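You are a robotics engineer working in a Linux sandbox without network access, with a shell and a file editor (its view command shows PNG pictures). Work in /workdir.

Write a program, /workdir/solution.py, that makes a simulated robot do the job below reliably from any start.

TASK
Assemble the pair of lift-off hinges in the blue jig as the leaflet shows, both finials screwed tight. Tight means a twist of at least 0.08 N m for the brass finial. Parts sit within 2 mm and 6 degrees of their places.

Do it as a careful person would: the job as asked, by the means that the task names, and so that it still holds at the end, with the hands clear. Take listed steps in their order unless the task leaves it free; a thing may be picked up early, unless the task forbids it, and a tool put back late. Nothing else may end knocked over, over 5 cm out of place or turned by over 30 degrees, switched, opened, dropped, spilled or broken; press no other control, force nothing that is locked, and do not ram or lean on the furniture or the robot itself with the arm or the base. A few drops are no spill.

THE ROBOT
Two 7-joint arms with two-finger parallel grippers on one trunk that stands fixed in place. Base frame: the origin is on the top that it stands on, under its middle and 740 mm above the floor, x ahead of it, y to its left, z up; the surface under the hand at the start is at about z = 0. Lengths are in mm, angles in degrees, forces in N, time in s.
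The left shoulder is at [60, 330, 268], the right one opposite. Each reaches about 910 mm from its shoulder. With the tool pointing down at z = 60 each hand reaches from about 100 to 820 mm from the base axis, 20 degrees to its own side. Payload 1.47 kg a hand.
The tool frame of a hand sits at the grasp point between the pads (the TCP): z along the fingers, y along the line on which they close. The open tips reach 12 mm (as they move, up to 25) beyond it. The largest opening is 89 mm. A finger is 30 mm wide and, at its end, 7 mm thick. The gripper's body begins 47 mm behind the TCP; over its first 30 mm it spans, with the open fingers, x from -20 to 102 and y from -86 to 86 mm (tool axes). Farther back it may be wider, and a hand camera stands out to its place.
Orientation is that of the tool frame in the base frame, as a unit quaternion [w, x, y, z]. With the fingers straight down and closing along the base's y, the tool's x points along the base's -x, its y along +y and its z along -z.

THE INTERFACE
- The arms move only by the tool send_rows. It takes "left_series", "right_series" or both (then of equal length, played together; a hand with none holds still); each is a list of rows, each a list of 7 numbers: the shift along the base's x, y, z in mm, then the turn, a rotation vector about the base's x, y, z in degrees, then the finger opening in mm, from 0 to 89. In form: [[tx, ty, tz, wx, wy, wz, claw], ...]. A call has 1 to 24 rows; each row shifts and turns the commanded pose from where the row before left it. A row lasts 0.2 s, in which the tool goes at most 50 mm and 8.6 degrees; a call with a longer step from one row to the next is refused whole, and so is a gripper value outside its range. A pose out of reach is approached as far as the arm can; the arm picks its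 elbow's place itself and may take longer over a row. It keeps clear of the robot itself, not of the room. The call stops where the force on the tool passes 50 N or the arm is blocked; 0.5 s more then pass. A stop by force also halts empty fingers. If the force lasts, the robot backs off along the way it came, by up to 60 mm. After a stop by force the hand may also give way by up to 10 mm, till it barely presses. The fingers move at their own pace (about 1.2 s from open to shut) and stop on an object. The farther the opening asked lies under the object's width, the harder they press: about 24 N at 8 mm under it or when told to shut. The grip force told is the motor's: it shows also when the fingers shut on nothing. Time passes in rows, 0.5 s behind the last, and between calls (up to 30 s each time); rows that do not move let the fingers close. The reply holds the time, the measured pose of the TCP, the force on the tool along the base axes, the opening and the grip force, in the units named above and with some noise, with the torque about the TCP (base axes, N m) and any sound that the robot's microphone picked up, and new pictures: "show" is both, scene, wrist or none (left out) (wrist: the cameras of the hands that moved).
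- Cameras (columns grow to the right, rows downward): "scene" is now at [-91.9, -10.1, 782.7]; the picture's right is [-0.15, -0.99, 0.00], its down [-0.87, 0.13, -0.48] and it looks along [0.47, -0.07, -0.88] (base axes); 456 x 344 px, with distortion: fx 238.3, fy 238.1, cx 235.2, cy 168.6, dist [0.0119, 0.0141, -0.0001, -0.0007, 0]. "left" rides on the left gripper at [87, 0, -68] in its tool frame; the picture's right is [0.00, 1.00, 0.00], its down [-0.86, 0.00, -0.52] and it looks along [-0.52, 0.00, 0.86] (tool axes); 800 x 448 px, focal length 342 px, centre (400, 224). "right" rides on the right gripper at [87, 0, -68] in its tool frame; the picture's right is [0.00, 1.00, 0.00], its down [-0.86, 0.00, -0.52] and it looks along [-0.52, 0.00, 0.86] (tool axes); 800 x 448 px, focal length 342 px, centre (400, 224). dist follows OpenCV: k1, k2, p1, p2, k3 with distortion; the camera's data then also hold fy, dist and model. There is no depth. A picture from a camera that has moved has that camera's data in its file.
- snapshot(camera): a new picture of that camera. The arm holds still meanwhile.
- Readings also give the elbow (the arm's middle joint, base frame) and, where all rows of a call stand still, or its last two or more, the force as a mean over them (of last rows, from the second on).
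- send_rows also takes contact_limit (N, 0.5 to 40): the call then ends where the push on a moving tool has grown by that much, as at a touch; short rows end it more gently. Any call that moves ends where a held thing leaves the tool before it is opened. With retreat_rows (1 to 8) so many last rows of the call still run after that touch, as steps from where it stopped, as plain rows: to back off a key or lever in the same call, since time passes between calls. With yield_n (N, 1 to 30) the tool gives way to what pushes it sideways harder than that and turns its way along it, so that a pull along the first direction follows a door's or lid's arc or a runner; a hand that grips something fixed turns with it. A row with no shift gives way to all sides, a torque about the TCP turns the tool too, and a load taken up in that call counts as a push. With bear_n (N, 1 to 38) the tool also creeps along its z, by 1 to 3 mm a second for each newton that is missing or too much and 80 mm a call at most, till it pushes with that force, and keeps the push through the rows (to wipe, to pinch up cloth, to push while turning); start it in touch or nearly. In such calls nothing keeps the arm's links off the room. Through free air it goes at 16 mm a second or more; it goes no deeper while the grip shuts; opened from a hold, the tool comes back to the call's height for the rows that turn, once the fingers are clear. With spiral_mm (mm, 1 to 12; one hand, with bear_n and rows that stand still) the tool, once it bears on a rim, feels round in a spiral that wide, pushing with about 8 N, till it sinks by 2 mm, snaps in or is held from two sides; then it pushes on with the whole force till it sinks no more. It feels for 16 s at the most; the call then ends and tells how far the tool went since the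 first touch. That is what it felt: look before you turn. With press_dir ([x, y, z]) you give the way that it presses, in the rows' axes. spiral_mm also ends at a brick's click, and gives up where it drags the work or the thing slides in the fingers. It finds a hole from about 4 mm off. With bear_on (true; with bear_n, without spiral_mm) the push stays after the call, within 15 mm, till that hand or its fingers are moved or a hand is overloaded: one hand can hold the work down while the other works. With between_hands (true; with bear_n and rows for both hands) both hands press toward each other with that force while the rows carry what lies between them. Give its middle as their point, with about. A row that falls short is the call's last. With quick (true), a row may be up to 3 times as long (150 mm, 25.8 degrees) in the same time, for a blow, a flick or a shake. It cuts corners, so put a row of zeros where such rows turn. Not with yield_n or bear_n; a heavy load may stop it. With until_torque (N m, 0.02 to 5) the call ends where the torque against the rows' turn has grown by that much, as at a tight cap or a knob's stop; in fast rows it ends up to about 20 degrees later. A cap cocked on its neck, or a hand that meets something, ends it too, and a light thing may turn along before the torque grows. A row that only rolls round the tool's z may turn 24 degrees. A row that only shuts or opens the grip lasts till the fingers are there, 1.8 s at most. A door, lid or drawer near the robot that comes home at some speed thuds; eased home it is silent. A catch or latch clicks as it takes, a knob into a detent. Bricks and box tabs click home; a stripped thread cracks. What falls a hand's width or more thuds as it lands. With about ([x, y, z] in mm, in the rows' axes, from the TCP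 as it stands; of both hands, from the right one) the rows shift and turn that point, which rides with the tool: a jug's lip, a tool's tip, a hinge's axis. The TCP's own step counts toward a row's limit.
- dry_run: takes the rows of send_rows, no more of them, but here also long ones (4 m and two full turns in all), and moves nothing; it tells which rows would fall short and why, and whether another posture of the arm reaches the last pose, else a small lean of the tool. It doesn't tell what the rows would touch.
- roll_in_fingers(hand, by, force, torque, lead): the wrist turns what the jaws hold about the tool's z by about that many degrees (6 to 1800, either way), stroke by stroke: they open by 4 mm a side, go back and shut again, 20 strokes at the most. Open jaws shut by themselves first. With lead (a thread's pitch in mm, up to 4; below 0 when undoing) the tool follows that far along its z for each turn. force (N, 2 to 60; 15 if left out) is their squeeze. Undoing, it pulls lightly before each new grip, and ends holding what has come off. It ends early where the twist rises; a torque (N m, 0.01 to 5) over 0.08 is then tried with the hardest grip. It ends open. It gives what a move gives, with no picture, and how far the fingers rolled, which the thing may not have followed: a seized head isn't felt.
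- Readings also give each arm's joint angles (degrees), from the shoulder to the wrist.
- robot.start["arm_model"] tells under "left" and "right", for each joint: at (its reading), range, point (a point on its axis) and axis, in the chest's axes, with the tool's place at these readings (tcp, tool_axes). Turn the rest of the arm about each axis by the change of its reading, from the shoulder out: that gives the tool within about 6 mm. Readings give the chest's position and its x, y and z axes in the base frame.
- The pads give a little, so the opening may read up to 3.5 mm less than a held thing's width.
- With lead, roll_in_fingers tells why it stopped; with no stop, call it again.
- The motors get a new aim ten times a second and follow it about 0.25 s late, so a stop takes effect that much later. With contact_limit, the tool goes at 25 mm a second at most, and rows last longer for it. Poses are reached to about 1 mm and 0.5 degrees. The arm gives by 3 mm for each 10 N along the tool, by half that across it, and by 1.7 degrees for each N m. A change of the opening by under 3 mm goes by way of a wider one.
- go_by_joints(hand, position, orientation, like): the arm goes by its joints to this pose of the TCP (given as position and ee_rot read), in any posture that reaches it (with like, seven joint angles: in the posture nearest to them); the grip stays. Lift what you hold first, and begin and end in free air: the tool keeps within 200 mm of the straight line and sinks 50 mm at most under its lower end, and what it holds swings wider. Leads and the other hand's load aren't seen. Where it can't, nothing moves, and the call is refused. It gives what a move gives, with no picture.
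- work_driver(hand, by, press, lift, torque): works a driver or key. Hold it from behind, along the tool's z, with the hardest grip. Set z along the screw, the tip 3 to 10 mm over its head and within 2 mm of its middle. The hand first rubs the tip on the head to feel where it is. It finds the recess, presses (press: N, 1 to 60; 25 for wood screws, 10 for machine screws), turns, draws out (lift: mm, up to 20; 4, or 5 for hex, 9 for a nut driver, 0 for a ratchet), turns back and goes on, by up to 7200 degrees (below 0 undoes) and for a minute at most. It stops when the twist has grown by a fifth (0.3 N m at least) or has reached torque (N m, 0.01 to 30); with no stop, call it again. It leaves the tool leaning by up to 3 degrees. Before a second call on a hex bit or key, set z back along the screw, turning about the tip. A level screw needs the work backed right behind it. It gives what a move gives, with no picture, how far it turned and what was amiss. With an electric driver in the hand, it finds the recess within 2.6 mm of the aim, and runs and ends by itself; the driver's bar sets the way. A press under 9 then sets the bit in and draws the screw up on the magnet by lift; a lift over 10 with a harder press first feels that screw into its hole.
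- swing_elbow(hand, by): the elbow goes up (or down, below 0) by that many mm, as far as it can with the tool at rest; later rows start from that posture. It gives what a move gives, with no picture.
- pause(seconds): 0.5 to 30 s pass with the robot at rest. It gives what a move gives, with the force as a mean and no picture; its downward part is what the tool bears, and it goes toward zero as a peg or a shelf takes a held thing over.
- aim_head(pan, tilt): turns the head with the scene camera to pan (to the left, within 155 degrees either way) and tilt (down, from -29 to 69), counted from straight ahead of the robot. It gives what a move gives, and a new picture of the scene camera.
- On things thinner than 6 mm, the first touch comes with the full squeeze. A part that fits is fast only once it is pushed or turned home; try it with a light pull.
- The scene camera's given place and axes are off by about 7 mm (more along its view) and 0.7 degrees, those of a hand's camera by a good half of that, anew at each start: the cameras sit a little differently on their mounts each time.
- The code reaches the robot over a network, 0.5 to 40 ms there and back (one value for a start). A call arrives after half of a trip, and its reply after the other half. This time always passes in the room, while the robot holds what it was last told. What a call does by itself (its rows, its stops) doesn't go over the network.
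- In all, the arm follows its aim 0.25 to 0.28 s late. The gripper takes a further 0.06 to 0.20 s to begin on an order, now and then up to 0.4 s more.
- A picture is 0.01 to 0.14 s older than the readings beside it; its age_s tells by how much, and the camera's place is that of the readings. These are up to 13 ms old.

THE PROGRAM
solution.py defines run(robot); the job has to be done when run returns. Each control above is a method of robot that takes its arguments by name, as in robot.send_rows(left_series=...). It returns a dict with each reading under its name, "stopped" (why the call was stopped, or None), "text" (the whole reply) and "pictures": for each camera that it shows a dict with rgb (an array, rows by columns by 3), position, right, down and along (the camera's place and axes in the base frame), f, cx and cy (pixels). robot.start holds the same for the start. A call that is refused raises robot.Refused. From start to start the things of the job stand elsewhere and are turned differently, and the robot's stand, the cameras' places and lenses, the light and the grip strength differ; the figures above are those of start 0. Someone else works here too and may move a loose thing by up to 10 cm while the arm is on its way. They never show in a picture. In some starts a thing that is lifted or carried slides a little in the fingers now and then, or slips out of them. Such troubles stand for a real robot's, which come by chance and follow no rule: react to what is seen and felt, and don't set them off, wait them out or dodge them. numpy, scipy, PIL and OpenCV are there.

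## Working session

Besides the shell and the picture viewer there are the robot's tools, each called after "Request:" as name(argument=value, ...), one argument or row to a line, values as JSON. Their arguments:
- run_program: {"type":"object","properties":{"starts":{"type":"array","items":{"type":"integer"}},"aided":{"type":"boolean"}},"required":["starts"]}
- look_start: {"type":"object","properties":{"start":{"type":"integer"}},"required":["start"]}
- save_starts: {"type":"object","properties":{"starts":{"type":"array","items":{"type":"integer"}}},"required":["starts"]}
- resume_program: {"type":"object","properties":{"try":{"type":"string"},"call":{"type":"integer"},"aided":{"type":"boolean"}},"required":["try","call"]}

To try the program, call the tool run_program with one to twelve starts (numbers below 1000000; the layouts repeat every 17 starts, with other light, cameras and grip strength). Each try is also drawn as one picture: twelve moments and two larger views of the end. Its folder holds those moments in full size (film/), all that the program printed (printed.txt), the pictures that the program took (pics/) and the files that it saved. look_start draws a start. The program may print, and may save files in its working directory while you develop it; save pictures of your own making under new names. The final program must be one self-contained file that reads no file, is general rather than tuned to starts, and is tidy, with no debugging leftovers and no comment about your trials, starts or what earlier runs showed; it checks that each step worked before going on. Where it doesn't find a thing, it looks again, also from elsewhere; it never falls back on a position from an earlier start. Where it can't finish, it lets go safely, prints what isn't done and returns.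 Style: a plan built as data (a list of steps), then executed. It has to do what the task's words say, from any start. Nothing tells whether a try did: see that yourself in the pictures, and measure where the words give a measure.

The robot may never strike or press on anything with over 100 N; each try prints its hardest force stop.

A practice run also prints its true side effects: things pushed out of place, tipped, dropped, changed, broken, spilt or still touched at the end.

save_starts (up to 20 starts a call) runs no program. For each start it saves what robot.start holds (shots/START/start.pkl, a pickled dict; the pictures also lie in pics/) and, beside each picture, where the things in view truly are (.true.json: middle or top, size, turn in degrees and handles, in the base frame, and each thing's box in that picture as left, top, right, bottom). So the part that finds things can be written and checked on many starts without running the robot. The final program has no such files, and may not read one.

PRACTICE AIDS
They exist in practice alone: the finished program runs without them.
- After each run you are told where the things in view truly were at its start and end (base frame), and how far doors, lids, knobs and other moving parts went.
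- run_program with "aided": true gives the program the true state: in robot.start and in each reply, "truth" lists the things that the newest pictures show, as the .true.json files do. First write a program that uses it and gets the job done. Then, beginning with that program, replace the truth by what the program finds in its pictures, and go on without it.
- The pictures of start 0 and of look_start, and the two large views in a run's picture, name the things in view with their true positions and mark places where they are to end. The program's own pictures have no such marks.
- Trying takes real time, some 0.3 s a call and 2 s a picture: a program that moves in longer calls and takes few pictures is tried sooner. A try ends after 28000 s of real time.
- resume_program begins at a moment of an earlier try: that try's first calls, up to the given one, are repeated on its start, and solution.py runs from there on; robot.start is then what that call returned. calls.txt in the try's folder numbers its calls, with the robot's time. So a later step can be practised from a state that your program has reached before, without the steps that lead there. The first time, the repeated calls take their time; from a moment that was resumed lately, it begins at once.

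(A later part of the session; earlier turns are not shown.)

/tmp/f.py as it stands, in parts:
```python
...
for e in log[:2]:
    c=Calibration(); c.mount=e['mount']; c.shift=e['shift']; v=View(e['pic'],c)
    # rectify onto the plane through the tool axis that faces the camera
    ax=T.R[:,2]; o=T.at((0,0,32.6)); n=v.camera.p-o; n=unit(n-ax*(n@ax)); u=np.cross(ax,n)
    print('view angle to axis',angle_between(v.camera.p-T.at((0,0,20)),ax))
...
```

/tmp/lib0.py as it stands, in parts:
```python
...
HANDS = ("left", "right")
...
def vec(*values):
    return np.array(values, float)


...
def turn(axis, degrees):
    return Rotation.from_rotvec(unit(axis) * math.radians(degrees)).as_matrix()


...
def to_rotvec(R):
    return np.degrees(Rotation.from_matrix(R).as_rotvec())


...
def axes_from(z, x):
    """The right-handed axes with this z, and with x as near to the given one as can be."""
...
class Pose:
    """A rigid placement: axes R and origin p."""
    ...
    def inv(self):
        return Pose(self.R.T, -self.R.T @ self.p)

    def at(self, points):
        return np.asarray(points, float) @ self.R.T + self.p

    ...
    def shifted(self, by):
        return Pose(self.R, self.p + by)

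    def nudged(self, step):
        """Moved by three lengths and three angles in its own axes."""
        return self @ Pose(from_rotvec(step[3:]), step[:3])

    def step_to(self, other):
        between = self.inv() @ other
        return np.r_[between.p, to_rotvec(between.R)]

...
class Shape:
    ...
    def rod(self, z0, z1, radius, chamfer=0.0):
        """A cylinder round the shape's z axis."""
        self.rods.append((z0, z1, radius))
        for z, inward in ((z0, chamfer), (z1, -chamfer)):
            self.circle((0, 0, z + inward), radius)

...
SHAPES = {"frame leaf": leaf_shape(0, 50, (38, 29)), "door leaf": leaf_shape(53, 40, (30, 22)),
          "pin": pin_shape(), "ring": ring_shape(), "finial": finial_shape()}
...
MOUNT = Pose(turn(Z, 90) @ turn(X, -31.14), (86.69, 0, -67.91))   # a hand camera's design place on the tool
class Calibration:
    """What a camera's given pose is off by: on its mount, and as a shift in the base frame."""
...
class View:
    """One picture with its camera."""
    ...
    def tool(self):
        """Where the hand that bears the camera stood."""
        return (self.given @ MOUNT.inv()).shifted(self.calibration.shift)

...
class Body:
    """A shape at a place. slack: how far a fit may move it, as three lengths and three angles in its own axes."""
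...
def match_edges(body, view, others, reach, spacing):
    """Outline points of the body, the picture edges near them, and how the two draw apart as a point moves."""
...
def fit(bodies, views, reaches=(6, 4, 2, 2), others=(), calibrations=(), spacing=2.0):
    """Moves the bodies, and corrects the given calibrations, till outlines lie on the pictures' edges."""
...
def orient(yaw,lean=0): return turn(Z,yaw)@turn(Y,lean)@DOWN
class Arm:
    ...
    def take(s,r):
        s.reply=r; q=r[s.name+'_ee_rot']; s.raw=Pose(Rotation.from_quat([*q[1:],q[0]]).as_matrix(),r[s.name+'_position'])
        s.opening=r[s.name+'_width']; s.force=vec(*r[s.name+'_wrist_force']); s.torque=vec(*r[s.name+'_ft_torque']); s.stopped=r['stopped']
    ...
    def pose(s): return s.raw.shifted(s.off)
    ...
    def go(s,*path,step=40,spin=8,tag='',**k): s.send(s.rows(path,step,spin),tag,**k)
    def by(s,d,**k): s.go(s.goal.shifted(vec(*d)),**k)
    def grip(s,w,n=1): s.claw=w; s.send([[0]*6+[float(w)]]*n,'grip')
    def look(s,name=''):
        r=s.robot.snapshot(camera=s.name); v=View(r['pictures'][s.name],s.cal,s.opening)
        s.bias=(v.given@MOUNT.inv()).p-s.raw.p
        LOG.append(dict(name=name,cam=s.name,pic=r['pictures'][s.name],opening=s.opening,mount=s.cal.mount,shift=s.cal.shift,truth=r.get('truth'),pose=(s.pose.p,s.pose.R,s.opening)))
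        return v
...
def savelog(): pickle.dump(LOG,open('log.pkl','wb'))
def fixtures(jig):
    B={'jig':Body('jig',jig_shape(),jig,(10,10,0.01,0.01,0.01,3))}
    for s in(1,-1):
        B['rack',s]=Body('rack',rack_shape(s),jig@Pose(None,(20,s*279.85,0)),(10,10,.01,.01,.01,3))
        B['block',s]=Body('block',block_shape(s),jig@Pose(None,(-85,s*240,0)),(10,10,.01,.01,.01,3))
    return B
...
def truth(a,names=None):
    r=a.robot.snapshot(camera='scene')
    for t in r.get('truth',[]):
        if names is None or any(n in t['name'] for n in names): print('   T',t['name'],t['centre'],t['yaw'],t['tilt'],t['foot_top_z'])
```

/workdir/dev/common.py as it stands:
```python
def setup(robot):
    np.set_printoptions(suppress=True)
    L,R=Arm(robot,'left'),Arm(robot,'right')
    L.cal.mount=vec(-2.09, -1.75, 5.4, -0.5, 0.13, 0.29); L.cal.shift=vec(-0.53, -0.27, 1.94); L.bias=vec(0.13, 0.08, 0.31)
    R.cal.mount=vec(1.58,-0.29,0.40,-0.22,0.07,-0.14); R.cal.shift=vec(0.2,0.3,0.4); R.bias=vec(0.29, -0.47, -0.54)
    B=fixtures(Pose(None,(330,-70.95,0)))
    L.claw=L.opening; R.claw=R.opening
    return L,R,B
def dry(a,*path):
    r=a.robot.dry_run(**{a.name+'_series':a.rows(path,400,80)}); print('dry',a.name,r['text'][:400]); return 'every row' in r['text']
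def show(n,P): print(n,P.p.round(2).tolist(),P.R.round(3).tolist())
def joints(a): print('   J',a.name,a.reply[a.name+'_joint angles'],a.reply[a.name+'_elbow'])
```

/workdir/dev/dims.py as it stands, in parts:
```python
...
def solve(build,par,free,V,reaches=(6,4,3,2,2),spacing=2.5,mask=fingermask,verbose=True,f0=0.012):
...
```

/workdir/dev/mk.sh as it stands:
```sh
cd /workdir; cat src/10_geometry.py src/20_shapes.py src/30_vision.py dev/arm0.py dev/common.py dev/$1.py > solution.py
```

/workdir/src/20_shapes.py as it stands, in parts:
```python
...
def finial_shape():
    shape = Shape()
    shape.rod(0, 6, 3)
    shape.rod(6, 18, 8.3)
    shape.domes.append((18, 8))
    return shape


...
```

```bash
cd /workdir && cat > dev/cal1.py <<'EOF'
import sys; sys.path.insert(0,'/tmp')
from lib0 import *
np.set_printoptions(suppress=True,precision=2,linewidth=170)
def load(run):
    log=pickle.load(open(run+'/log.pkl','rb')); J=log[0]['J']
    C={'left':Calibration(),'right':Calibration()}
    V=[View(e['pic'],C[e['cam']],e['opening']) for e in log]
    B=fixtures(Pose(None,(J[0],J[1],0)))
    for s in(1,-1):
        B['leaf',s]=Body('leaf',SHAPES['frame leaf'],Pose(turn(Z,90*s),J+vec(20,s*218,8)),(2,2,.01,.5,.5,1))
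        B['pin',s]=Body('pin',SHAPES['pin'],Pose(None,J+vec(-85,s*195,8)),(2,2,.01,.5,.5,.01))
    return log,J,C,V,B
if __name__=='__main__':
  out={}
  for run in sys.argv[1:]:
    log,J,C,V,B=load(run)
    fit(list(B.values()),V,(10,6,4,2,2),calibrations=list(C.values()),spacing=3)
    for k,b in B.items(): print(k,b.pose.p-J,to_rotvec(b.pose.R),round(b.support,2))
    for n,c in C.items(): print(n,c.mount,c.shift)
    res=[]
    for e,v in zip(log,V):
        # per-view PnP with focal scale
        c0=v.calibration; cam0=v.camera; c=Calibration(); c.mount=c0.mount.copy(); c.shift=c0.shift.copy(); v.calibration=c
        for it in range(3):
            rows=[];offs=[];cs=[]
            for b in B.values():
                m=match_edges(b,v,[o for o in B.values() if o is not b],2,1.5)
                if m is None: continue
                p,g,o,ct=m; cam=v.camera
                rows.append(-np.c_[g@cam.R,np.cross(p-cam.p,g)@cam.R*math.pi/180]); offs.append(o); cs.append(ct)
            A=np.vstack(rows);o=np.concatenate(offs);ct=np.concatenate(cs); st=np.zeros(6)
            for k in range(8):
                w=(ct/(ct+.024))**2/(1+((o-A@st)/.4)**2); N=A.T@(A*w[:,None]); st=np.linalg.solve(N,A.T@(w*o))
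            c.mount=c.mount+st
        cam=v.camera; T=v.tool; T2=cam@(MOUNT.nudged(c0.mount)).inv()
        tgt=J+vec(0,0,15); mid=cam0.at((0,0,220))
        print(e['cam'][0],np.round(e['joints']).astype(int),'dcam',cam0.step_to(cam),'dTCP',T2.p-T.p,'dmid',cam.at((0,0,220))-mid, 'bias',(v.given@MOUNT.inv()).p-e['raw'][0])
        res.append((cam.p,cam.R)); v.calibration=c0
    out[run]=dict(cal={n:(c.mount,c.shift) for n,c in C.items()},cams=res,B={k:(b.pose.p,b.pose.R) for k,b in B.items()})
  pickle.dump(out,open('/tmp/cal1.pkl','wb'))
EOF
time python3 dev/cal1.py runs/013_start0 runs/013_start9 runs/013_start15 | cut -c1-170
```

```text
jig [-0.04 -0.51  0.01] [-0.   -0.   -0.01] 0.8
('rack', 1) [ 19.91 279.35  -0.  ] [ 0. -0.  0.] 0.73
('block', 1) [-84.99 239.69  -0.  ] [-0.    0.    0.02] 0.85
('rack', -1) [  19.97 -280.39   -0.  ] [-0.    0.    0.04] 0.75
('block', -1) [ -84.94 -240.44   -0.  ] [-0.    0.   -0.07] 0.81
('leaf', 1) [ 19.87 217.26   8.  ] [-0.28  0.43 89.96] 0.68
('pin', 1) [-85.06 194.73   8.  ] [-0.15  0.17 -0.  ] 0.71
('leaf', -1) [  20.   -218.42    8.  ] [  0.03   0.23 -90.27] 0.67
('pin', -1) [ -85.02 -195.53    8.  ] [-0.36  0.16 -0.  ] 0.71
left [-1.96 -1.56  2.28 -0.61  0.17  0.31] [-0.1  -0.08 -0.77]
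right [ 1.71 -0.05  0.39 -0.17  0.05 -0.14] [0.18 0.65 0.46]
l [ 25  -4  26 128   2  56 -40] dcam [ 0.28 -0.51 -0.14 -0.08 -0.08 -0.02] dTCP [-0.14 -0.41 -0.03] dmid [ 0.05 -0.24  0.02] bias [0.15 0.43 0.21]
l [  29  -28  -16  164   55   46 -117] dcam [-0.06  0.19 -0.18  0.05 -0.03  0.02] dTCP [0.13 0.13 0.12] dmid [0.18 0.04 0.18] bias [ 0.25 -0.09  0.15]
l [ 29  14  35 106 -17  81 -20] dcam [ 0.91 -0.62 -0.01 -0.14 -0.13 -0.13] dTCP [-0.77 -0.31 -0.22] dmid [-0.42 -0.05 -0.04] bias [0.4  0.33 0.24]
l [   7    2   16  129   30   65 -129] dcam [ 0.25 -0.2  -0.16 -0.02 -0.04  0.04] dTCP [-0.22 -0.01  0.18] dmid [-0.14 -0.01  0.16] bias [ 0.3  -0.06  0.41]
l [  15   -8   25  131   12   64 -137] dcam [-0.12  0.42 -0.23  0.11  0.05  0.03] dTCP [ 0.15 -0.03  0.22] dmid [-0.12  0.05  0.2 ] bias [ 0.5  -0.06  0.37]
l [   7   31   21   92   13   92 -145] dcam [ 0.    0.21  0.26  0.03 -0.   -0.04] dTCP [ 0.11  0.04 -0.3 ] dmid [ 0.06 -0.   -0.27] bias [0.19 0.32 0.6 ]
l [ 22   0  30 136  25  31 -57] dcam [ 0.53  0.05 -0.12  0.01 -0.13  0.01] dTCP [-0.3   0.    0.11] dmid [-0.04 -0.03  0.12] bias [0.32 0.14 0.45]
l [ 16 -14  32 135   9  57  -3] dcam [-0.22  0.25  0.22  0.01  0.04 -0.01] dTCP [-0.12  0.32 -0.08] dmid [-0.15  0.25 -0.08] bias [0.15 0.13 0.41]
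l [  9  -8  31 127  11  68  35] dcam [-0.09  0.19 -0.14  0.05  0.02 -0.04] dTCP [-0.01  0.02  0.15] dmid [ 0.09 -0.    0.1 ] bias [-0.14  0.16  0.22]
l [ 19 -34  44 156  15  42  49] dcam [ 0.49  0.19 -0.04  0.06 -0.07  0.02] dTCP [-0.09 -0.35  0.02] dmid [ 0.04 -0.22  0.03] bias [-0.01  0.23  0.4 ]
l [  3 -27  39 143  19  60  74] dcam [ 0.26  0.09 -0.04  0.01 -0.05 -0.03] dTCP [ 0.11 -0.18  0.07] dmid [ 0.04 -0.09  0.07] bias [-0.1   0.05  0.38]
l [ -6 -36  42 149  26  62 107] dcam [ 0.29  0.32  0.03  0.06 -0.03 -0.  ] dTCP [ 0.24 -0.22  0.05] dmid [ 0.18 -0.09  0.02] bias [ 0.05 -0.02  0.21]
l [ -3 -43  14 160  39  64  80] dcam [-0.14  0.75  0.48  0.11  0.03  0.  ] dTCP [-0.1  -0.77  0.15] dmid [-0.05 -0.57 -0.01] bias [ 0.33 -0.03  0.78]
l [-66 -36 118 104   9  87 136] dcam [-0.17  0.08 -0.15  0.07  0.01  0.04] dTCP [-0.18  0.04  0.11] dmid [-0.13  0.18  0.16] bias [ 0.27 -0.03  0.37]
l [-75  77 133 159 -56  92  90] dcam [ 0.07  0.16  0.24  0.01 -0.04  0.04] dTCP [-0.23  0.02 -0.17] dmid [-0.22  0.06 -0.17] bias [ 0.25 -0.11  0.56]
l [-101  100  114  162  -60   89  -27] dcam [-0.05  0.39 -0.09  0.09 -0.02  0.03] dTCP [0.1  0.22 0.07] dmid [0.12 0.02 0.1 ] bias [-0.05  0.04  0.35]
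r [ 50 -24 -13 146  -6  58 -48] dcam [-0.5   0.11 -0.47 -0.03  0.09  0.02] dTCP [-0.35  0.12  0.5 ] dmid [-0.14  0.07  0.52] bias [-0.03 -0.89 -0.71]
r [ 42 -50 -66 161   0  54 -99] dcam [-0.35 -0.6  -0.05 -0.13  0.04 -0.01] dTCP [-0.27  0.33  0.22] dmid [-0.2   0.09  0.07] bias [ 0.06 -0.66 -0.12]
r [ 51 -10   0 132 -13  74 -33] dcam [-0.78  1.93 -1.72  0.35  0.11  0.02] dTCP [-0.6   0.35  1.95] dmid [-0.36  0.97  1.55] bias [ 0.2  -0.61 -0.39]
r [  52   -5  -47  134   20   70 -141] dcam [-0.15 -0.28 -0.05 -0.05  0.02 -0.04] dTCP [-0.2   0.08  0.07] dmid [-0.11  0.03  0.04] bias [ 0.   -0.84 -0.63]
r [  54  -25  -30  144   -7   66 -139] dcam [-0.01  0.56 -0.03  0.09 -0.   -0.01] dTCP [ 0.37 -0.08  0.12] dmid [ 0.18 -0.05  0.11] bias [ 0.07 -0.98 -0.61]
r [  45   28  -41  101   25   99 -175] dcam [-0.28 -0.4  -0.13 -0.06  0.07  0.01] dTCP [-0.28 -0.12  0.22] dmid [-0.13  0.    0.15] bias [ 0.15 -0.95 -0.56]
r [ 58 -21 -20 154  16  34 -64] dcam [-0.08  0.29  0.11  0.04  0.04 -0.01] dTCP [-0.   -0.25 -0.09] dmid [ 0.07 -0.17 -0.08] bias [-0.23 -0.69 -0.43]
r [ 36 -30  -4 151  -2  59 -11] dcam [-0.63  0.01  0.02  0.04  0.15  0.05] dTCP [-0.26  0.3  -0.08] dmid [ 0.05  0.13 -0.1 ] bias [-0.21 -0.72 -0.09]
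r [ 26 -21  -2 140   4  70  23] dcam [ 0.19 -0.06 -0.12  0.   -0.06  0.01] dTCP [ 0.12 -0.08  0.05] dmid [0.12 0.04 0.05] bias [-0.08 -0.87 -0.21]
r [ 33 -61  14 176   3  53  40] dcam [ 0.08  0.16  0.16  0.04 -0.01  0.01] dTCP [-0.13 -0.06 -0.16] dmid [-0.04 -0.06 -0.16] bias [-0.11 -0.88 -0.22]
r [ 13 -39   9 156   7  62  63] dcam [ 0.09 -0.67 -0.01 -0.15  0.03  0.01] dTCP [ 0.2  -0.37 -0.12] dmid [-0.07 -0.2  -0.05] bias [ 0.03 -0.52 -0.55]
r [  0 -43  14 160  10  63  95] dcam [ 0.28  0.43  0.02  0.1  -0.08 -0.02] dTCP [-0.15  0.26  0.06] dmid [0.03 0.06 0.01] bias [ 0.3  -0.56 -0.51]
r [ -4 -41 -15 158  15  69  69] dcam [ 0.26  0.47 -0.03  0.11 -0.05 -0.01] dTCP [-0.18  0.19  0.19] dmid [-0.08 -0.    0.05] bias [ 0.02 -0.43 -0.34]
r [-10  -1  63 132 -19  78 152] dcam [ 0.3   0.09 -0.39  0.01 -0.11  0.01] dTCP [-0.09  0.09  0.38] dmid [0.14 0.06 0.38] bias [-0.04 -0.87 -0.64]
r [ 20 -71 -12 172 -15  70  19] dcam [ 0.09 -0.05  0.2  -0.02 -0.01 -0.02] dTCP [-0.06 -0.08 -0.18] dmid [-0.1  -0.04 -0.18] bias [-0.05 -0.65 -0.45]
r [ 40 -72 -62 159 -39  76 -72] dcam [ 0.45  0.    0.15  0.02 -0.08 -0.01] dTCP [ 0.32 -0.   -0.16] dmid [ 0.15  0.04 -0.16] bias [ 0.05 -0.9  -0.26]
jig [0.37 0.13 0.01] [ 0.   -0.01 -0.03] 0.77
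('rack', 1) [ 20.57 280.34   0.  ] [ 0.   -0.   -0.04] 0.78
('block', 1) [-84.61 240.53  -0.  ] [ 0.   -0.   -0.01] 0.87
('rack', -1) [  20.34 -279.92   -0.01] [-0.   -0.    0.03] 0.77
('block', -1) [ -84.63 -240.03   -0.  ] [ 0.    0.   -0.07] 0.84
('leaf', 1) [ 20.44 218.17   8.  ] [-0.12  0.17 90.06] 0.72
('pin', 1) [-84.48 195.35   8.  ] [-0.04 -0.06  0.  ] 0.79
('leaf', -1) [  20.37 -217.97    8.  ] [  0.29   0.3  -90.04] 0.75
('pin', -1) [ -84.57 -194.98    8.  ] [ 0.04 -0.13 -0.  ] 0.85
left [-1.47 -0.44  0.48  0.08  0.04 -0.1 ] [ 0.15 -0.35 -0.6 ]
right [-1.24  5.2  -0.06  0.07  0.16 -0.21] [-0.6   0.16  0.43]
l [ 22 -12  24 135   6  56 -48] dcam [ 0.25  0.44  0.06  0.08 -0.05 -0.02] dTCP [-0.17  0.31  0.06] dmid [-0.05  0.15  0.03] bias [-0.08  0.48  0.48]
l [  22  -29  -23  164   46   52 -120] dcam [ 0.15  0.13  0.12  0.06 -0.03  0.02] dTCP [-0.08 -0.01 -0.16] dmid [-0.03 -0.12 -0.09] bias [0.27 0.65 0.86]
l [ 20   5  38 117 -13  77 -26] dcam [ 0.43 -0.42 -0.03 -0.01 -0.11 -0.08] dTCP [-0.28 -0.28 -0.29] dmid [ 0.   -0.25 -0.27] bias [-0.09  0.74  0.79]
l [   8   -1    8  132   28   67 -135] dcam [-0.06  0.26 -0.02  0.03  0.04 -0.  ] dTCP [0.13 0.16 0.  ] dmid [0.02 0.17 0.02] bias [0.22 0.43 0.53]
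l [  16  -14   17  136   12   65 -143] dcam [ 0.17  0.25  0.26  0.1  -0.03 -0.01] dTCP [ 0.16  0.16 -0.28] dmid [-0.03  0.05 -0.28] bias [0.18 0.63 0.88]
l [  10   26   11   97   14   92 -153] dcam [ 0.33  0.49  0.08  0.09 -0.04 -0.02] dTCP [ 0.24  0.32 -0.19] dmid [ 0.08  0.2  -0.09] bias [0.22 0.5  0.61]
l [ 23  -8  26 142  32  33 -66] dcam [-0.6   0.43  0.34  0.11  0.21  0.04] dTCP [ 0.25  0.3  -0.36] dmid [-0.2   0.06 -0.33] bias [0.5  0.51 0.7 ]
l [ 11 -21  31 141  13  58 -12] dcam [-0.17 -0.21  0.53 -0.05  0.03  0.02] dTCP [-0.03  0.2  -0.49] dmid [-0.16  0.21 -0.47] bias [-0.08  0.68  0.63]
l [  1 -15  32 132  14  69  26] dcam [-0.32 -0.37 -0.12 -0.09  0.06 -0.  ] dTCP [ 0.28  0.22 -0.01] dmid [0.11 0.1  0.06] bias [-0.03  0.58  0.63]
l [ 16 -47  45 163  26  47  36] dcam [-0.01  0.08 -0.06  0.04  0.01  0.01] dTCP [ 0.   -0.01  0.03] dmid [ 0.09 -0.04  0.04] bias [0.01 0.6  0.24]
l [ -6 -36  40 148  25  64  62] dcam [ 0.04 -0.83  0.12 -0.19 -0.01 -0.05] dTCP [ 0.33  0.27 -0.24] dmid [-0.    0.02 -0.15] bias [0.06 0.35 0.49]
l [-16 -45  43 153  32  67  94] dcam [ 0.17  0.05 -0.   -0.05 -0.04 -0.03] dTCP [ 0.12 -0.09  0.1 ] dmid [ 0.   -0.19  0.12] bias [0.07 0.65 0.51]
l [-17 -45  15 160  38  71  69] dcam [ 0.41  0.19 -0.14 -0.01 -0.05 -0.04] dTCP [0.34 0.   0.25] dmid [ 0.21 -0.01  0.26] bias [0.07 0.4  0.5 ]
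l [-53 -42 101 114  16  84 126] dcam [ 0.08  0.14  0.07  0.04 -0.02 -0.03] dTCP [ 0.06 -0.05 -0.11] dmid [-0.01  0.03 -0.07] bias [0.2  0.6  0.87]
l [ 20 -60  12 169   7  61  24] dcam [-0.49 -0.29  0.11 -0.09  0.05  0.02] dTCP [ 0.1   0.42 -0.09] dmid [-0.09  0.31 -0.09] bias [0.16 0.31 0.67]
l [ 34 -55 -42 167 -15  58 -76] dcam [ 0.18  0.59 -0.14  0.14 -0.09 -0.03] dTCP [-0.04  0.32  0.1 ] dmid [0.16 0.01 0.15] bias [0.02 0.62 0.8 ]
r [ 53 -17 -10 141  -4  56 -44] dcam [ 0.05  0.05 -0.62 -0.01  0.01  0.01] dTCP [0.06 0.26 0.56] dmid [0.09 0.25 0.57] bias [ 0.87 -0.29 -0.76]
r [ 46 -48 -59 165   8  46 -98] dcam [-0.59 -1.16 -0.26 -0.25  0.17 -0.15] dTCP [-0.2   0.59  0.57] dmid [0.06 0.13 0.31] bias [ 0.81  0.12 -0.42]
r [ 53  -3   3 124 -11  75 -30] dcam [-0.6  -0.44 -1.05 -0.1   0.08  0.03] dTCP [-0.48  1.02  0.5 ] dmid [-0.31  0.85  0.62] bias [ 1.13 -0.55 -0.88]
r [  44   -3  -34  133   24   69 -137] dcam [ 0.39 -0.05 -0.   -0.   -0.11 -0.03] dTCP [0.12 0.19 0.  ] dmid [-0.05  0.02  0.  ] bias [ 0.8   0.34 -0.74]
r [  53  -19  -22  140    0   65 -137] dcam [ 0.61  0.12  0.12  0.01 -0.08 -0.04] dTCP [ 0.21  0.45 -0.08] dmid [ 0.16  0.27 -0.08] bias [ 0.59 -0.39 -0.78]
r [  41   27  -31   98   25   98 -168] dcam [ 0.19  0.52 -0.07  0.12 -0.05  0.05] dTCP [ 0.31  0.01 -0.05] dmid [ 0.07 -0.03  0.06] bias [ 0.48  0.02 -0.5 ]
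r [ 60 -13 -15 148  21  32 -62] dcam [ 1.33 -0.38  0.31 -0.05 -0.33 -0.08] dTCP [ 0.8   0.23 -0.33] dmid [ 0.08  0.11 -0.33] bias [ 0.98  0.12 -0.75]
r [ 40 -24  -1 146  -1  58  -5] dcam [-0.48 -0.36 -0.02 -0.05  0.08  0.02] dTCP [-0.06  0.42 -0.09] dmid [-0.01  0.21 -0.06] bias [ 1.11 -0.24 -0.57]
r [ 31 -17   0 136   5  69  28] dcam [-0.18 -0.51 -0.38 -0.12  0.02  0.05] dTCP [0.52 0.19 0.15] dmid [0.29 0.12 0.26] bias [ 0.85 -0.32 -0.86]
r [ 38 -47  16 170   0  47  50] dcam [-0.58 -0.02  0.38  0.03  0.13  0.02] dTCP [-0.04  0.36 -0.39] dmid [ 0.01  0.08 -0.39] bias [ 1.26 -0.17 -0.67]
r [ 20 -33  11 152   7  61  71] dcam [-0.35  0.36 -0.07  0.06  0.1   0.02] dTCP [-0.02  0.26  0.16] dmid [-0.09  0.02  0.13] bias [ 1.17 -0.64 -0.69]
r [  9 -39  14 157  10  61 106] dcam [ 0.44  0.32 -0.11  0.11 -0.1  -0.04] dTCP [-0.28  0.07  0.09] dmid [-0.04 -0.16  0.03] bias [ 0.98 -0.62 -0.17]
r [  6 -44 -13 161  17  65  78] dcam [-0.04  0.11  0.4   0.05 -0.01  0.06] dTCP [ 0.09  0.37 -0.22] dmid [ 0.07  0.28 -0.29] bias [ 0.85 -0.6  -0.37]
r [  7  11  52 122 -25  85 161] dcam [ 0.13 -0.91 -0.95 -0.29 -0.04 -0.01] dTCP [-0.05 -0.31  1.15] dmid [0.05 0.28 0.93] bias [ 0.71 -0.74 -0.28]
r [ 29 -65  -7 171 -11  65  29] dcam [-0.58 -0.29  0.11 -0.05  0.09 -0.01] dTCP [ 0.16  0.41 -0.15] dmid [ 0.07  0.24 -0.15] bias [ 1.2  -0.48 -0.8 ]
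r [ 43 -70 -58 163 -35  71 -66] dcam [ 0.39 -0.19  0.14 -0.04 -0.09 -0.06] dTCP [ 0.26  0.1  -0.14] dmid [ 0.04  0.02 -0.15] bias [ 0.81  0.1  -0.95]
jig [-0.09 -0.05  0.01] [-0.   -0.01 -0.02] 0.82
('rack', 1) [ 19.76 280.16  -0.  ] [ 0.   -0.    0.07] 0.82
('block', 1) [-85.34 240.35  -0.  ] [-0.   -0.    0.08] 0.86
('rack', -1) [  19.78 -280.02   -0.  ] [-0.   -0.   -0.03] 0.82
('block', -1) [ -85.24 -240.11   -0.  ] [ 0.   -0.   -0.06] 0.86
('leaf', 1) [ 19.88 218.13   8.  ] [-0.23  0.3  90.07] 0.74
('pin', 1) [-85.16 195.44   8.  ] [-0.02  0.03 -0.  ] 0.79
('leaf', -1) [  19.89 -217.96    8.  ] [  0.22   0.28 -90.16] 0.75
('pin', -1) [ -85.16 -195.      8.  ] [-0.12  0.12 -0.  ] 0.79
left [ 2.51  4.14 -1.56  0.45 -0.27  0.  ] [ 0.38  0.56 -0.77]
right [-0.7   2.61  6.27  0.39 -0.25 -0.48] [-0.21 -0.68  0.44]
l [ 47 -18  -5 142  -2  57 -46] dcam [-0.04  0.06 -0.51  0.    0.    0.03] dTCP [ 0.05 -0.21  0.46] dmid [ 0.03 -0.21  0.46] bias [-0.42  0.02  0.75]
l [  42  -44  -58  164   11   49 -103] dcam [ 0.04 -0.76 -0.29 -0.12  0.04  0.05] dTCP [-0.08 -0.44  0.49] dmid [-0.19 -0.22  0.35] bias [-0.44 -0.01  0.69]
l [ 47  -4   7 126 -12  75 -31] dcam [ 0.04 -0.2  -0.26 -0.04 -0.03 -0.02] dTCP [-0.01 -0.31  0.08] dmid [ 0.06 -0.24  0.12] bias [-0.64  0.17  0.77]
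l [  39   -3  -30  133   24   69 -138] dcam [-0.12  0.17 -0.04  0.07  0.09  0.07] dTCP [ 0.03  0.03 -0.  ] dmid [-0.23  0.09  0.04] bias [-0.39 -0.08  0.42]
l [  46  -19  -17  141    1   65 -140] dcam [-0.46  0.33 -0.16  0.06  0.06  0.05] dTCP [ 0.22 -0.34  0.18] dmid [ 0.06 -0.2   0.18] bias [-0.38 -0.21  0.48]
l [  37   26  -28   99   23   97 -168] dcam [-0.34  0.71  0.35  0.14  0.06 -0.05] dTCP [ 0.4  -0.13 -0.51] dmid [ 0.11 -0.08 -0.37] bias [-0.35  0.16  0.77]
l [ 52 -14  -8 150  24  33 -66] dcam [-1.99 -0.42 -0.11 -0.    0.48  0.14] dTCP [ 1.19 -0.43  0.03] dmid [ 0.13 -0.42  0.05] bias [-0.2   0.01  0.51]
l [ 35 -25   2 147   1  58  -8] dcam [-0.24  0.56 -0.23  0.06  0.07  0.01] dTCP [-0.12  0.3   0.4 ] dmid [-0.14  0.11  0.37] bias [-0.54 -0.17  0.38]
l [ 26 -18   3 137   6  69  26] dcam [-0.22 -0.55 -0.07 -0.07  0.02 -0.04] dTCP [ 0.4   0.15 -0.19] dmid [ 0.27  0.12 -0.13] bias [-0.73 -0.26  0.84]
l [ 34 -50  20 171   6  47  45] dcam [ 0.09  0.35 -0.02  0.06  0.02  0.04] dTCP [-0.23 -0.1   0.05] dmid [-0.1  -0.16  0.05] bias [-0.52 -0.01  0.56]
l [ 14 -35  15 153  10  61  67] dcam [-0.2  -0.45  0.13 -0.07 -0.01 -0.01] dTCP [ 0.01  0.31 -0.23] dmid [-0.12  0.22 -0.2 ] bias [-0.46 -0.38  0.83]
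l [  3 -40  18 158  13  62 100] dcam [-0.06  0.42 -0.16  0.1   0.05  0.04] dTCP [ 0.01 -0.15  0.2 ] dmid [0.13 0.05 0.15] bias [-0.6  -0.33  0.67]
l [ -1 -42  -9 160  20  67  74] dcam [-0.27  0.79  0.06  0.09  0.04  0.01] dTCP [-0.2  -0.45  0.46] dmid [-0.12 -0.3   0.35] bias [-0.47 -0.22  0.68]
l [ -2  11  61 123 -26  85 161] dcam [-0.13 -1.08 -0.84 -0.27 -0.    0.06] dTCP [-0.17  0.52  1.06] dmid [-0.14 -0.02  0.85] bias [-0.35 -0.06  0.79]
l [ 24 -66  -5 171  -9  66  25] dcam [-0.19 -0.06  0.11 -0.02  0.02  0.05] dTCP [ 0.    0.18 -0.11] dmid [-0.03  0.1  -0.1 ] bias [-0.56 -0.2   0.76]
l [ 41 -66 -57 163 -33  68 -70] dcam [-0.13  0.13  0.01  0.01  0.    0.02] dTCP [0.14 0.12 0.01] dmid [0.12 0.11 0.01] bias [-0.66 -0.06  0.44]
r [ 39 -10   9 134   2  56 -44] dcam [ 0.11 -0.45  0.05 -0.04 -0.02 -0.05] dTCP [ 0.1   0.32 -0.22] dmid [ 0.03  0.24 -0.2 ] bias [ 0.21  0.53 -0.27]
r [  40  -35  -38  165   36   44 -110] dcam [-0.32 -0.7  -0.13 -0.12  0.08 -0.03] dTCP [-0.18  0.44  0.32] dmid [-0.03  0.21  0.19] bias [ 0.4   0.64 -0.41]
r [ 38   6  21 114 -12  78 -26] dcam [-0.03  0.75 -1.3   0.14  0.02  0.02] dTCP [-0.01  0.61  1.16] dmid [0.04 0.87 0.98] bias [ 0.13  0.48 -0.38]
r [  23    0   -6  131   29   67 -133] dcam [ 0.18 -0.08 -0.02  0.02 -0.06 -0.03] dTCP [-0.01  0.14  0.01] dmid [-0.15  0.06  0.02] bias [ 0.33  0.71 -0.61]
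r [  31  -12    4  135    9   64 -139] dcam [ 0.17  0.28 -0.    0.08 -0.03 -0.  ] dTCP [0.17 0.09 0.01] dmid [-0.02  0.05 -0.01] bias [ 0.45  0.7  -0.68]
r [  22   27   -2   96   19   94 -156] dcam [-0.12  0.42  0.12  0.07  0.    0.02] dTCP [ 0.24 -0.18 -0.21] dmid [ 0.11 -0.14 -0.14] bias [ 0.16  1.   -0.61]
r [ 38  -6  12 141  27  32 -62] dcam [ 1.56 -0.06  0.07  0.03 -0.4  -0.12] dTCP [ 0.96  0.1  -0.11] dmid [ 0.02  0.15 -0.1 ] bias [ 0.4   0.8  -0.36]
r [ 30 -18  14 140   5  56  -4] dcam [-0.38  0.08 -0.01 -0.01  0.11 -0.03] dTCP [-0.18  0.07  0.06] dmid [-0.04 -0.08  0.06] bias [ 0.24  0.79 -0.5 ]
r [ 22 -12  14 131   9  69  31] dcam [ 0.38 -0.27 -0.03 -0.06 -0.08  0.03] dTCP [ 0.17 -0.23 -0.07] dmid [ 0.05 -0.08 -0.01] bias [ 0.09  0.87 -0.54]
r [ 30 -38  30 162   8  43  50] dcam [-0.03 -0.03 -0.05 -0.02  0.04  0.01] dTCP [ 0.   -0.03  0.07] dmid [-0.05 -0.13  0.06] bias [ 0.03  0.83 -0.5 ]
r [ 13 -28  25 147  13  60  74] dcam [-0.05 -0.11 -0.11 -0.08  0.02 -0.  ] dTCP [ 0.05 -0.04  0.14] dmid [-0.11  0.04  0.18] bias [ 0.3   0.6  -0.39]
r [  3 -36  28 153  18  61 107] dcam [ 0.42  0.57  0.    0.14 -0.11 -0.05] dTCP [-0.27  0.34  0.1 ] dmid [0.01 0.04 0.03] bias [ 0.31  1.04 -0.35]
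r [  3 -43   1 161  28  64  80] dcam [-0.    0.78 -0.12  0.1  -0.05 -0.04] dTCP [0.05 0.3  0.53] dmid [0.18 0.12 0.39] bias [-0.08  1.   -1.  ]
r [  9  25  58 111 -32  93 170] dcam [-0.58  0.07 -0.28  0.02  0.14  0.05] dTCP [0.37 0.06 0.26] dmid [0.03 0.01 0.28] bias [ 0.18  0.94 -0.59]
r [ 27 -57   8 168   1  61  31] dcam [-0.08 -0.25 -0.05 -0.05  0.03  0.  ] dTCP [0.19 0.02 0.02] dmid [ 0.09 -0.05  0.02] bias [-0.06  0.79 -0.63]
r [ 41 -58 -46 167 -21  59 -69] dcam [ 0.26 -0.26  0.13 -0.09 -0.07 -0.02] dTCP [ 0.15  0.1  -0.09] dmid [-0.02 -0.09 -0.11] bias [ 0.25  0.7  -0.45]
real	0m42.088s
user	0m45.460s
sys	0m0.459s
```

```bash
cd /workdir && cat > /tmp/g.py <<'EOF'
import sys; sys.path.insert(0,'/tmp')
from lib0 import *
np.set_printoptions(suppress=True,precision=2,linewidth=170)
for s in range(0,37,3):
    st=pickle.load(open(f'shots/{s}/start.pkl','rb'))
    o=[]
    for h in HANDS:
        v=View(st['pictures'][h],Calibration()); o.append((v.given@MOUNT.inv()).p-st[h+'_position'])
    print(s,*o,st['left_width'],st['right_width'],st['pictures']['left']['f'],st['pictures']['right']['f'])
print({k:v for k,v in st['pictures']['left'].items() if k!='rgb'})
print({k:v for k,v in st['pictures']['scene'].items() if k!='rgb'})
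EOF
python3 /tmp/g.py; sed -i "s/c.mount=e\['mount'\]; c.shift=e\['shift'\]/c.mount=vec(-1.96,-1.56,2.28,-0.61,0.17,0.31); c.shift=vec(-.1,-.08,-.77)/; s/o=T.at((0,0,32.6))/o=T.at((-1.65,-0.5,32.6))/" /tmp/f.py; python3 /tmp/f.py
```

```text
0 [0.27 0.18 0.76] [ 0.18 -0.67 -0.42] 89.1 88.9 341.8 341.8
3 [-0.08  0.75  1.03] [ 1.12  0.46 -0.47] 88.9 88.7 341.8 341.8
6 [-0.55  0.26  0.53] [ 0.12  1.24 -0.39] 88.5 89.0 341.8 341.8
9 [0.47 0.54 0.29] [ 0.4  -0.1  -0.37] 88.8 88.9 341.8 341.8
12 [ 0.17 -0.03  0.57] [-0.94 -0.42 -0.64] 88.9 88.7 341.8 341.8
15 [-0.41  0.13  0.6 ] [ 0.47  0.71 -0.44] 88.8 88.7 341.8 341.8
18 [-0.38 -0.08  0.61] [ 0.26  0.74 -0.44] 88.8 88.5 341.8 341.8
21 [0.14 0.1  0.46] [ 0.03  0.59 -0.25] 89.0 89.0 341.8 341.8
24 [ 1.75 -0.21 -1.23] [-0.94 -0.39 -0.92] 88.8 88.8 341.8 341.8
27 [-0.24 -0.54  0.75] [-0.37  0.83 -0.59] 88.6 88.9 341.8 341.8
30 [0.55 0.13 0.64] [ 0.76 -0.88 -0.65] 88.7 88.9 341.8 341.8
33 [ 0.04 -0.33  0.46] [-0.14  0.84 -0.44] 88.8 88.5 341.8 341.8
36 [ 0.09 -0.18  0.3 ] [-0.35  0.55 -0.63] 88.9 88.8 341.8 341.8
{'position': array([337.5, 184.6, 353. ]), 'right': array([-0.,  1., -0.]), 'down': array([0.86, 0.  , 0.52]), 'along': array([ 0.52, -0.  , -0.86]), 'f': 341.8, 'cx': 400.0, 'cy': 224.0, 'age_s': 0.104}
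{'position': array([-98.8, -17.3, 778.2]), 'right': array([-0.27, -0.96,  0.  ]), 'down': array([-0.88,  0.25, -0.42]), 'along': array([ 0.4 , -0.11, -0.91]), 'f': 197.1, 'cx': 235.2, 'cy': 168.6, 'fy': 196.9, 'dist': array([ 0.01,  0.01, -0.  , -0.  ,  0.  ]), 'model': 'radial', 'age_s': 0.083}
view angle to axis 93.62644100521821
view angle to axis 67.93593486707296
```

View /tmp/a.png

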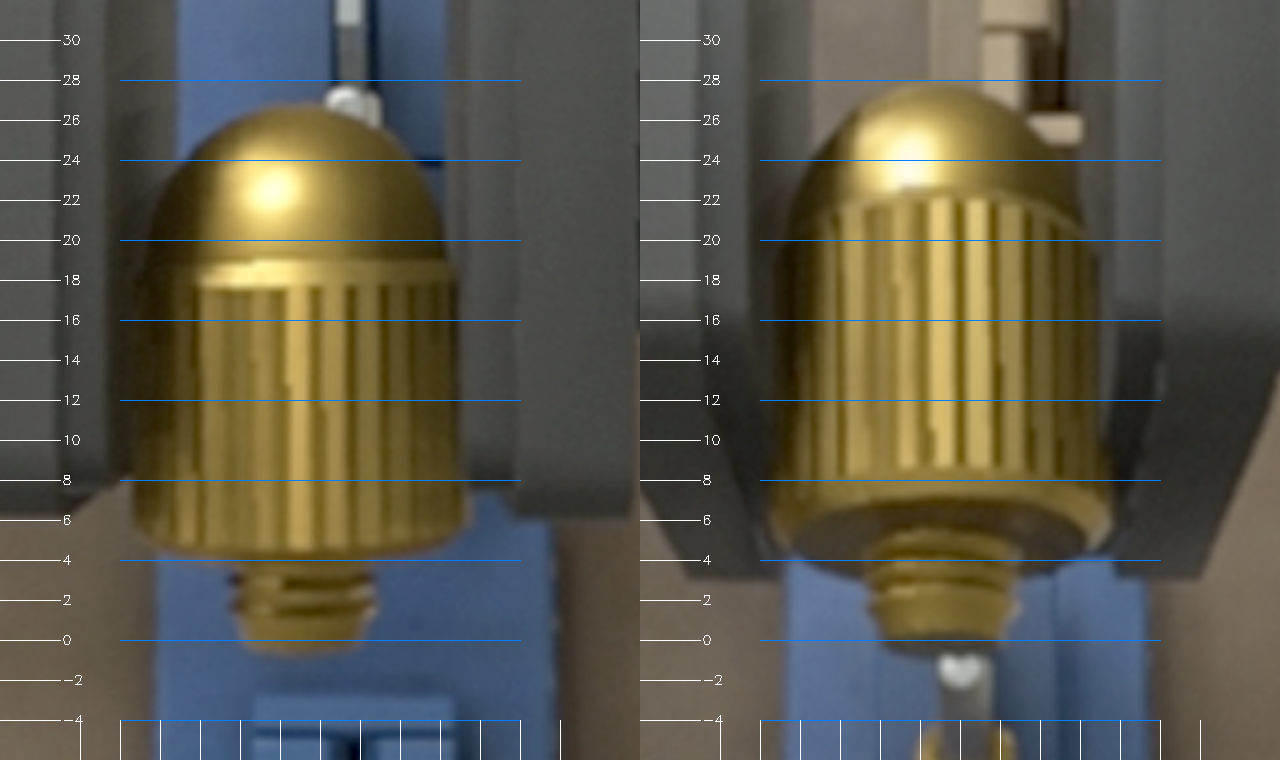

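```bash
cd /workdir && python3 - <<'EOF'
s=open('dev/common.py').read()
s=s.replace("vec(-2.09, -1.75, 5.4, -0.5, 0.13, 0.29); L.cal.shift=vec(-0.53, -0.27, 1.94); L.bias=vec(0.13, 0.08, 0.31)","vec(-1.96,-1.56,2.28,-0.61,0.17,0.31); L.cal.shift=vec(-0.2, -0.1, -0.5); L.bias=vec(0.2, 0.1, 0.5)")
s=s.replace("vec(1.58,-0.29,0.40,-0.22,0.07,-0.14); R.cal.shift=vec(0.2,0.3,0.4); R.bias=vec(0.29, -0.47, -0.54)","vec(1.71,-0.05,0.39,-0.17,0.05,-0.14); R.cal.shift=vec(0,0.7,0.45); R.bias=vec(0, -0.7, -0.45)")
s=s.replace("(330,-70.95,0)","(330,-70.5,0)")
s+='''
def brief(r): return ' | '.join(l for l in r['text'].splitlines() if not l.startswith(('left_','chest','head','right_joint','right_elbow','right joints','left joints')))
'''
open('dev/common.py','w').write(s)
s=open('src/20_shapes.py').read()
s=s.replace("""    shape.rod(0, 6, 3)
    shape.rod(6, 18, 8.3)
    shape.domes.append((18, 8))""","""    shape.rod(0, 5, 3.3)
    shape.rod(5, 19, 8.3, chamfer=0.8)
    shape.domes.append((19, 7.5))""")
open('src/20_shapes.py','w').write(s)
EOF
cat > dev/e11.py <<'EOF'
def run(robot):
    L,R,B=setup(robot); J=B['jig'].pose
    L.claw=0; R.claw=34
    R.go(Pose(orient(-200),(340,-330,280)),Pose(orient(-90),(380,-330,250)))
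    held=Pose(axes_from(vec(0.009,0.005,-1),vec(-1,0.004,-0.009)),(26.2,-0.3,96.5))
    goal=J@Pose(turn(Z,90),(0,-66,10))
    T=goal@held.inv()
    L.go(Pose(orient(135),(320,0,300)),T.shifted(vec(0,3,110)))
    v=L.look('over')
    fr=Body('frame',SHAPES['frame leaf'],J@Pose(turn(Z,-90),(0,-66,10)),(1,1,.01,1,1,2))
    pin=Body('pin',SHAPES['pin'],J@Pose(None,(0,-66,22)),(1,1,.01,1,1,.01))
    ring=Body('ring',SHAPES['ring'],J@Pose(None,(0,-66,57)),(1,1,.01,1,1,.01))
    D=Body('door',SHAPES['door leaf'],v.tool@held,(2,.5,2,.5,2,.5))
    fit([D,pin,ring,fr],[v],(4,2,2),others=[B['jig']]); held=v.tool.inv()@D.pose; show('held',held); show('pin',pin.pose); print(D.support,pin.support,ring.support,fr.support)
    T=goal@held.inv()
    L.go(T.shifted(vec(0,3,39)),step=10,contact_limit=5); L.go(T.shifted(vec(0,0,38)),step=1,contact_limit=5); v=L.look('close')
    L.go(T.shifted(vec(0,0,-5)),step=3,contact_limit=6)
    L.grip(20); L.by((0,0,60)); L.look('done'); L.go(Pose(orient(90),(330,250,280)))
    O=orient(-90); g=vec(446.1,-269.5,25+9)
    R.go(Pose(O,g+vec(0,0,50))); R.go(Pose(O,g),step=10,contact_limit=5); R.grip(0); R.by((0,0,150))
    T=Pose(orient(-90),J.at((0,-66,110+34)))
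    R.go(T.shifted(vec(0,0,30))); R.go(T.shifted(vec(0,0,3)),step=10)
    R.go(T.shifted(vec(0,0,-8)),step=1,contact_limit=4)
    R.look('in'); truth(R,['finial','door'])
    for i in range(4):
        r=robot.roll_in_fingers(hand='right',by=360,lead=1.25,torque=0.12); R.take(r); print(brief(r)); truth(R,['finial','door'])
    R.look('after')
    savelog()
EOF
sh dev/mk.sh e11
```

```text
(no output)
```

Request:
resume_program(
  try="runs/010_start0",
  call=129,
  aided=true,
)

```text
start 0: the program ran to its end; ended at 244 s after 30 calls; force stops 0; side effects: none; picture: runs/014_start0/film.png
truly, at the start (base frame, mm): frame leaf middle [350.0, 169.0, 58.0], turned 90.0 degrees; steel pivot pin middle [245.0, 125.0, 46.0], turned -90.0 degrees; door leaf middle [271.0, 269.0, 7.0], turned 69.0 degrees; frame leaf middle [350.0, -309.0, 58.0], turned -90.0 degrees; steel pivot pin middle [245.0, -265.0, 46.0], turned -90.0 degrees; door leaf middle [373.0, -471.0, 5.0], turned -67.0 degrees; brass finial middle [408.0, 295.0, 13.0], turned -129.0 degrees; brass finial middle [446.0, -269.0, 13.0], turned 63.0 degrees; leaflet middle [590.0, -154.0, 133.0], turned -95.0 degrees
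truly, at the end (base frame, mm): frame leaf middle [350.0, 169.0, 58.0], turned 90.0 degrees; steel pivot pin middle [245.0, 125.0, 46.0], turned -90.0 degrees; door leaf middle [271.0, 269.0, 7.0], turned 69.0 degrees; frame leaf middle [330.0, -157.0, 60.0], turned -90.0 degrees; steel pivot pin middle [330.0, -136.0, 60.0], turned -93.0 degrees; brass bearing ring middle [330.0, -136.0, 60.0], turned -104.0 degrees; door leaf middle [414.0, -65.0, 10.0], turned 131.0 degrees; brass finial middle [408.0, 295.0, 13.0], turned -129.0 degrees; brass finial middle [484.0, -98.0, 9.0], turned -7.0 degrees; leaflet middle [590.0, -154.0, 133.0], turned -95.0 degrees; grooved roller middle [310.0, 460.0, 9.0], turned -90.0 degrees; grooved roller middle [242.0, 495.0, 9.0], turned -90.0 degrees; black bridge plate middle [400.0, 520.0, 21.0], turned -90.0 degrees; grooved roller middle [310.0, 530.0, 9.0], turned -90.0 degrees; grooved roller middle [242.0, 565.0, 9.0], turned -90.0 degrees; grooved roller middle [310.0, 600.0, 9.0], turned -90.0 degrees
1] F[-1.   0.1 -0.9] T[ 0.01 -0.01 -0.03] w17.3 g23.8  
   T door leaf [271.0, 269.0, 7.0] 69.0 85 [-6.0, 20.0]
   T door leaf [415.0, -66.0, 10.0] 131.0 92 [0.0, 20.0]
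   T brass finial [408.0, 295.0, 13.0] -129.0 0 [0.0, 26.0]
   T brass finial [332.0, -137.0, 117.0] 62.0 2 [103.0, 130.0]
time: 197.0 | right_position: [331.2, -135.4, 135.9] | right_ee_rot: [-0.002, -0.706, 0.708, -0.001] | right_wrist_force: [0.1, 0.1, 0.3] | right_mean force: [0.14, -0.11, 0.02] | right_ft_torque: [0.01, 0.0, -0.02] | right_width: 25.5 | right_finger_force: 0.1 | fingers rolled: 360.0 | strokes: 3
   T door leaf [271.0, 269.0, 7.0] 69.0 85 [-6.0, 20.0]
   T door leaf [415.0, -66.0, 10.0] 131.0 92 [0.0, 20.0]
   T brass finial [408.0, 295.0, 13.0] -129.0 0 [0.0, 26.0]
   T brass finial [332.0, -137.0, 111.0] 55.0 0 [98.0, 124.0]
time: 223.9 | right_position: [331.1, -135.1, 136.0] | right_ee_rot: [-0.002, 0.708, -0.706, 0.0] | right_wrist_force: [0.3, 1.0, -0.1] | right_mean force: [-0.05, 0.1, -0.03] | right_ft_torque: [-0.01, -0.04, -0.02] | right_width: 25.5 | right_finger_force: 0.0 | fingers rolled: 360.0 | strokes: 3
   T door leaf [271.0, 269.0, 7.0] 69.0 85 [-6.0, 20.0]
   T door leaf [415.0, -66.0, 10.0] 131.0 92 [0.0, 20.0]
   T brass finial [408.0, 295.0, 13.0] -129.0 0 [0.0, 26.0]
   T brass finial [331.0, -135.0, 111.0] 56.0 0 [98.0, 124.0]
time: 241.8 | right_position: [332.1, -135.3, 136.0] | right_ee_rot: [-0.002, 0.966, 0.258, 0.002] | right_wrist_force: [0.0, 0.9, -0.4] | right_mean force: [0.25, 0.0, 0.62] | right_ft_torque: [0.01, -0.02, 0.02] | right_width: 0.0 | right_finger_force: 18.5 | fingers rolled: 60.0 | strokes: 1 | stopped: the grip shut on nothing
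   T door leaf [271.0, 269.0, 7.0] 69.0 85 [-6.0, 20.0]
   T door leaf [414.0, -65.0, 10.0] 131.0 92 [0.0, 20.0]
   T brass finial [408.0, 295.0, 13.0] -129.0 0 [0.0, 26.0]
   T brass finial [484.0, -98.0, 9.0] -7.0 90 [-3.0, 20.0]
time: 243.8 | right_position: [332.1, -135.4, 136.0] | right_ee_rot: [-0.002, 0.966, 0.258, 0.002] | right_wrist_force: [0.3, 0.1, -0.1] | right_mean force: [0.29, -0.07, -0.09] | right_ft_torque: [0.01, 0.01, 0.0] | right_width: 0.0 | right_finger_force: 17.9 | fingers rolled: 0.0 | strokes: 0 | stopped: the jaws are shut, and hold nothing
   T door leaf [271.0, 269.0, 7.0] 69.0 85 [-6.0, 20.0]
   T door leaf [414.0, -65.0, 10.0] 131.0 92 [0.0, 20.0]
   T brass finial [408.0, 295.0, 13.0] -129.0 0 [0.0, 26.0]
   T brass finial [484.0, -98.0, 9.0] -7.0 90 [-3.0, 20.0]
```

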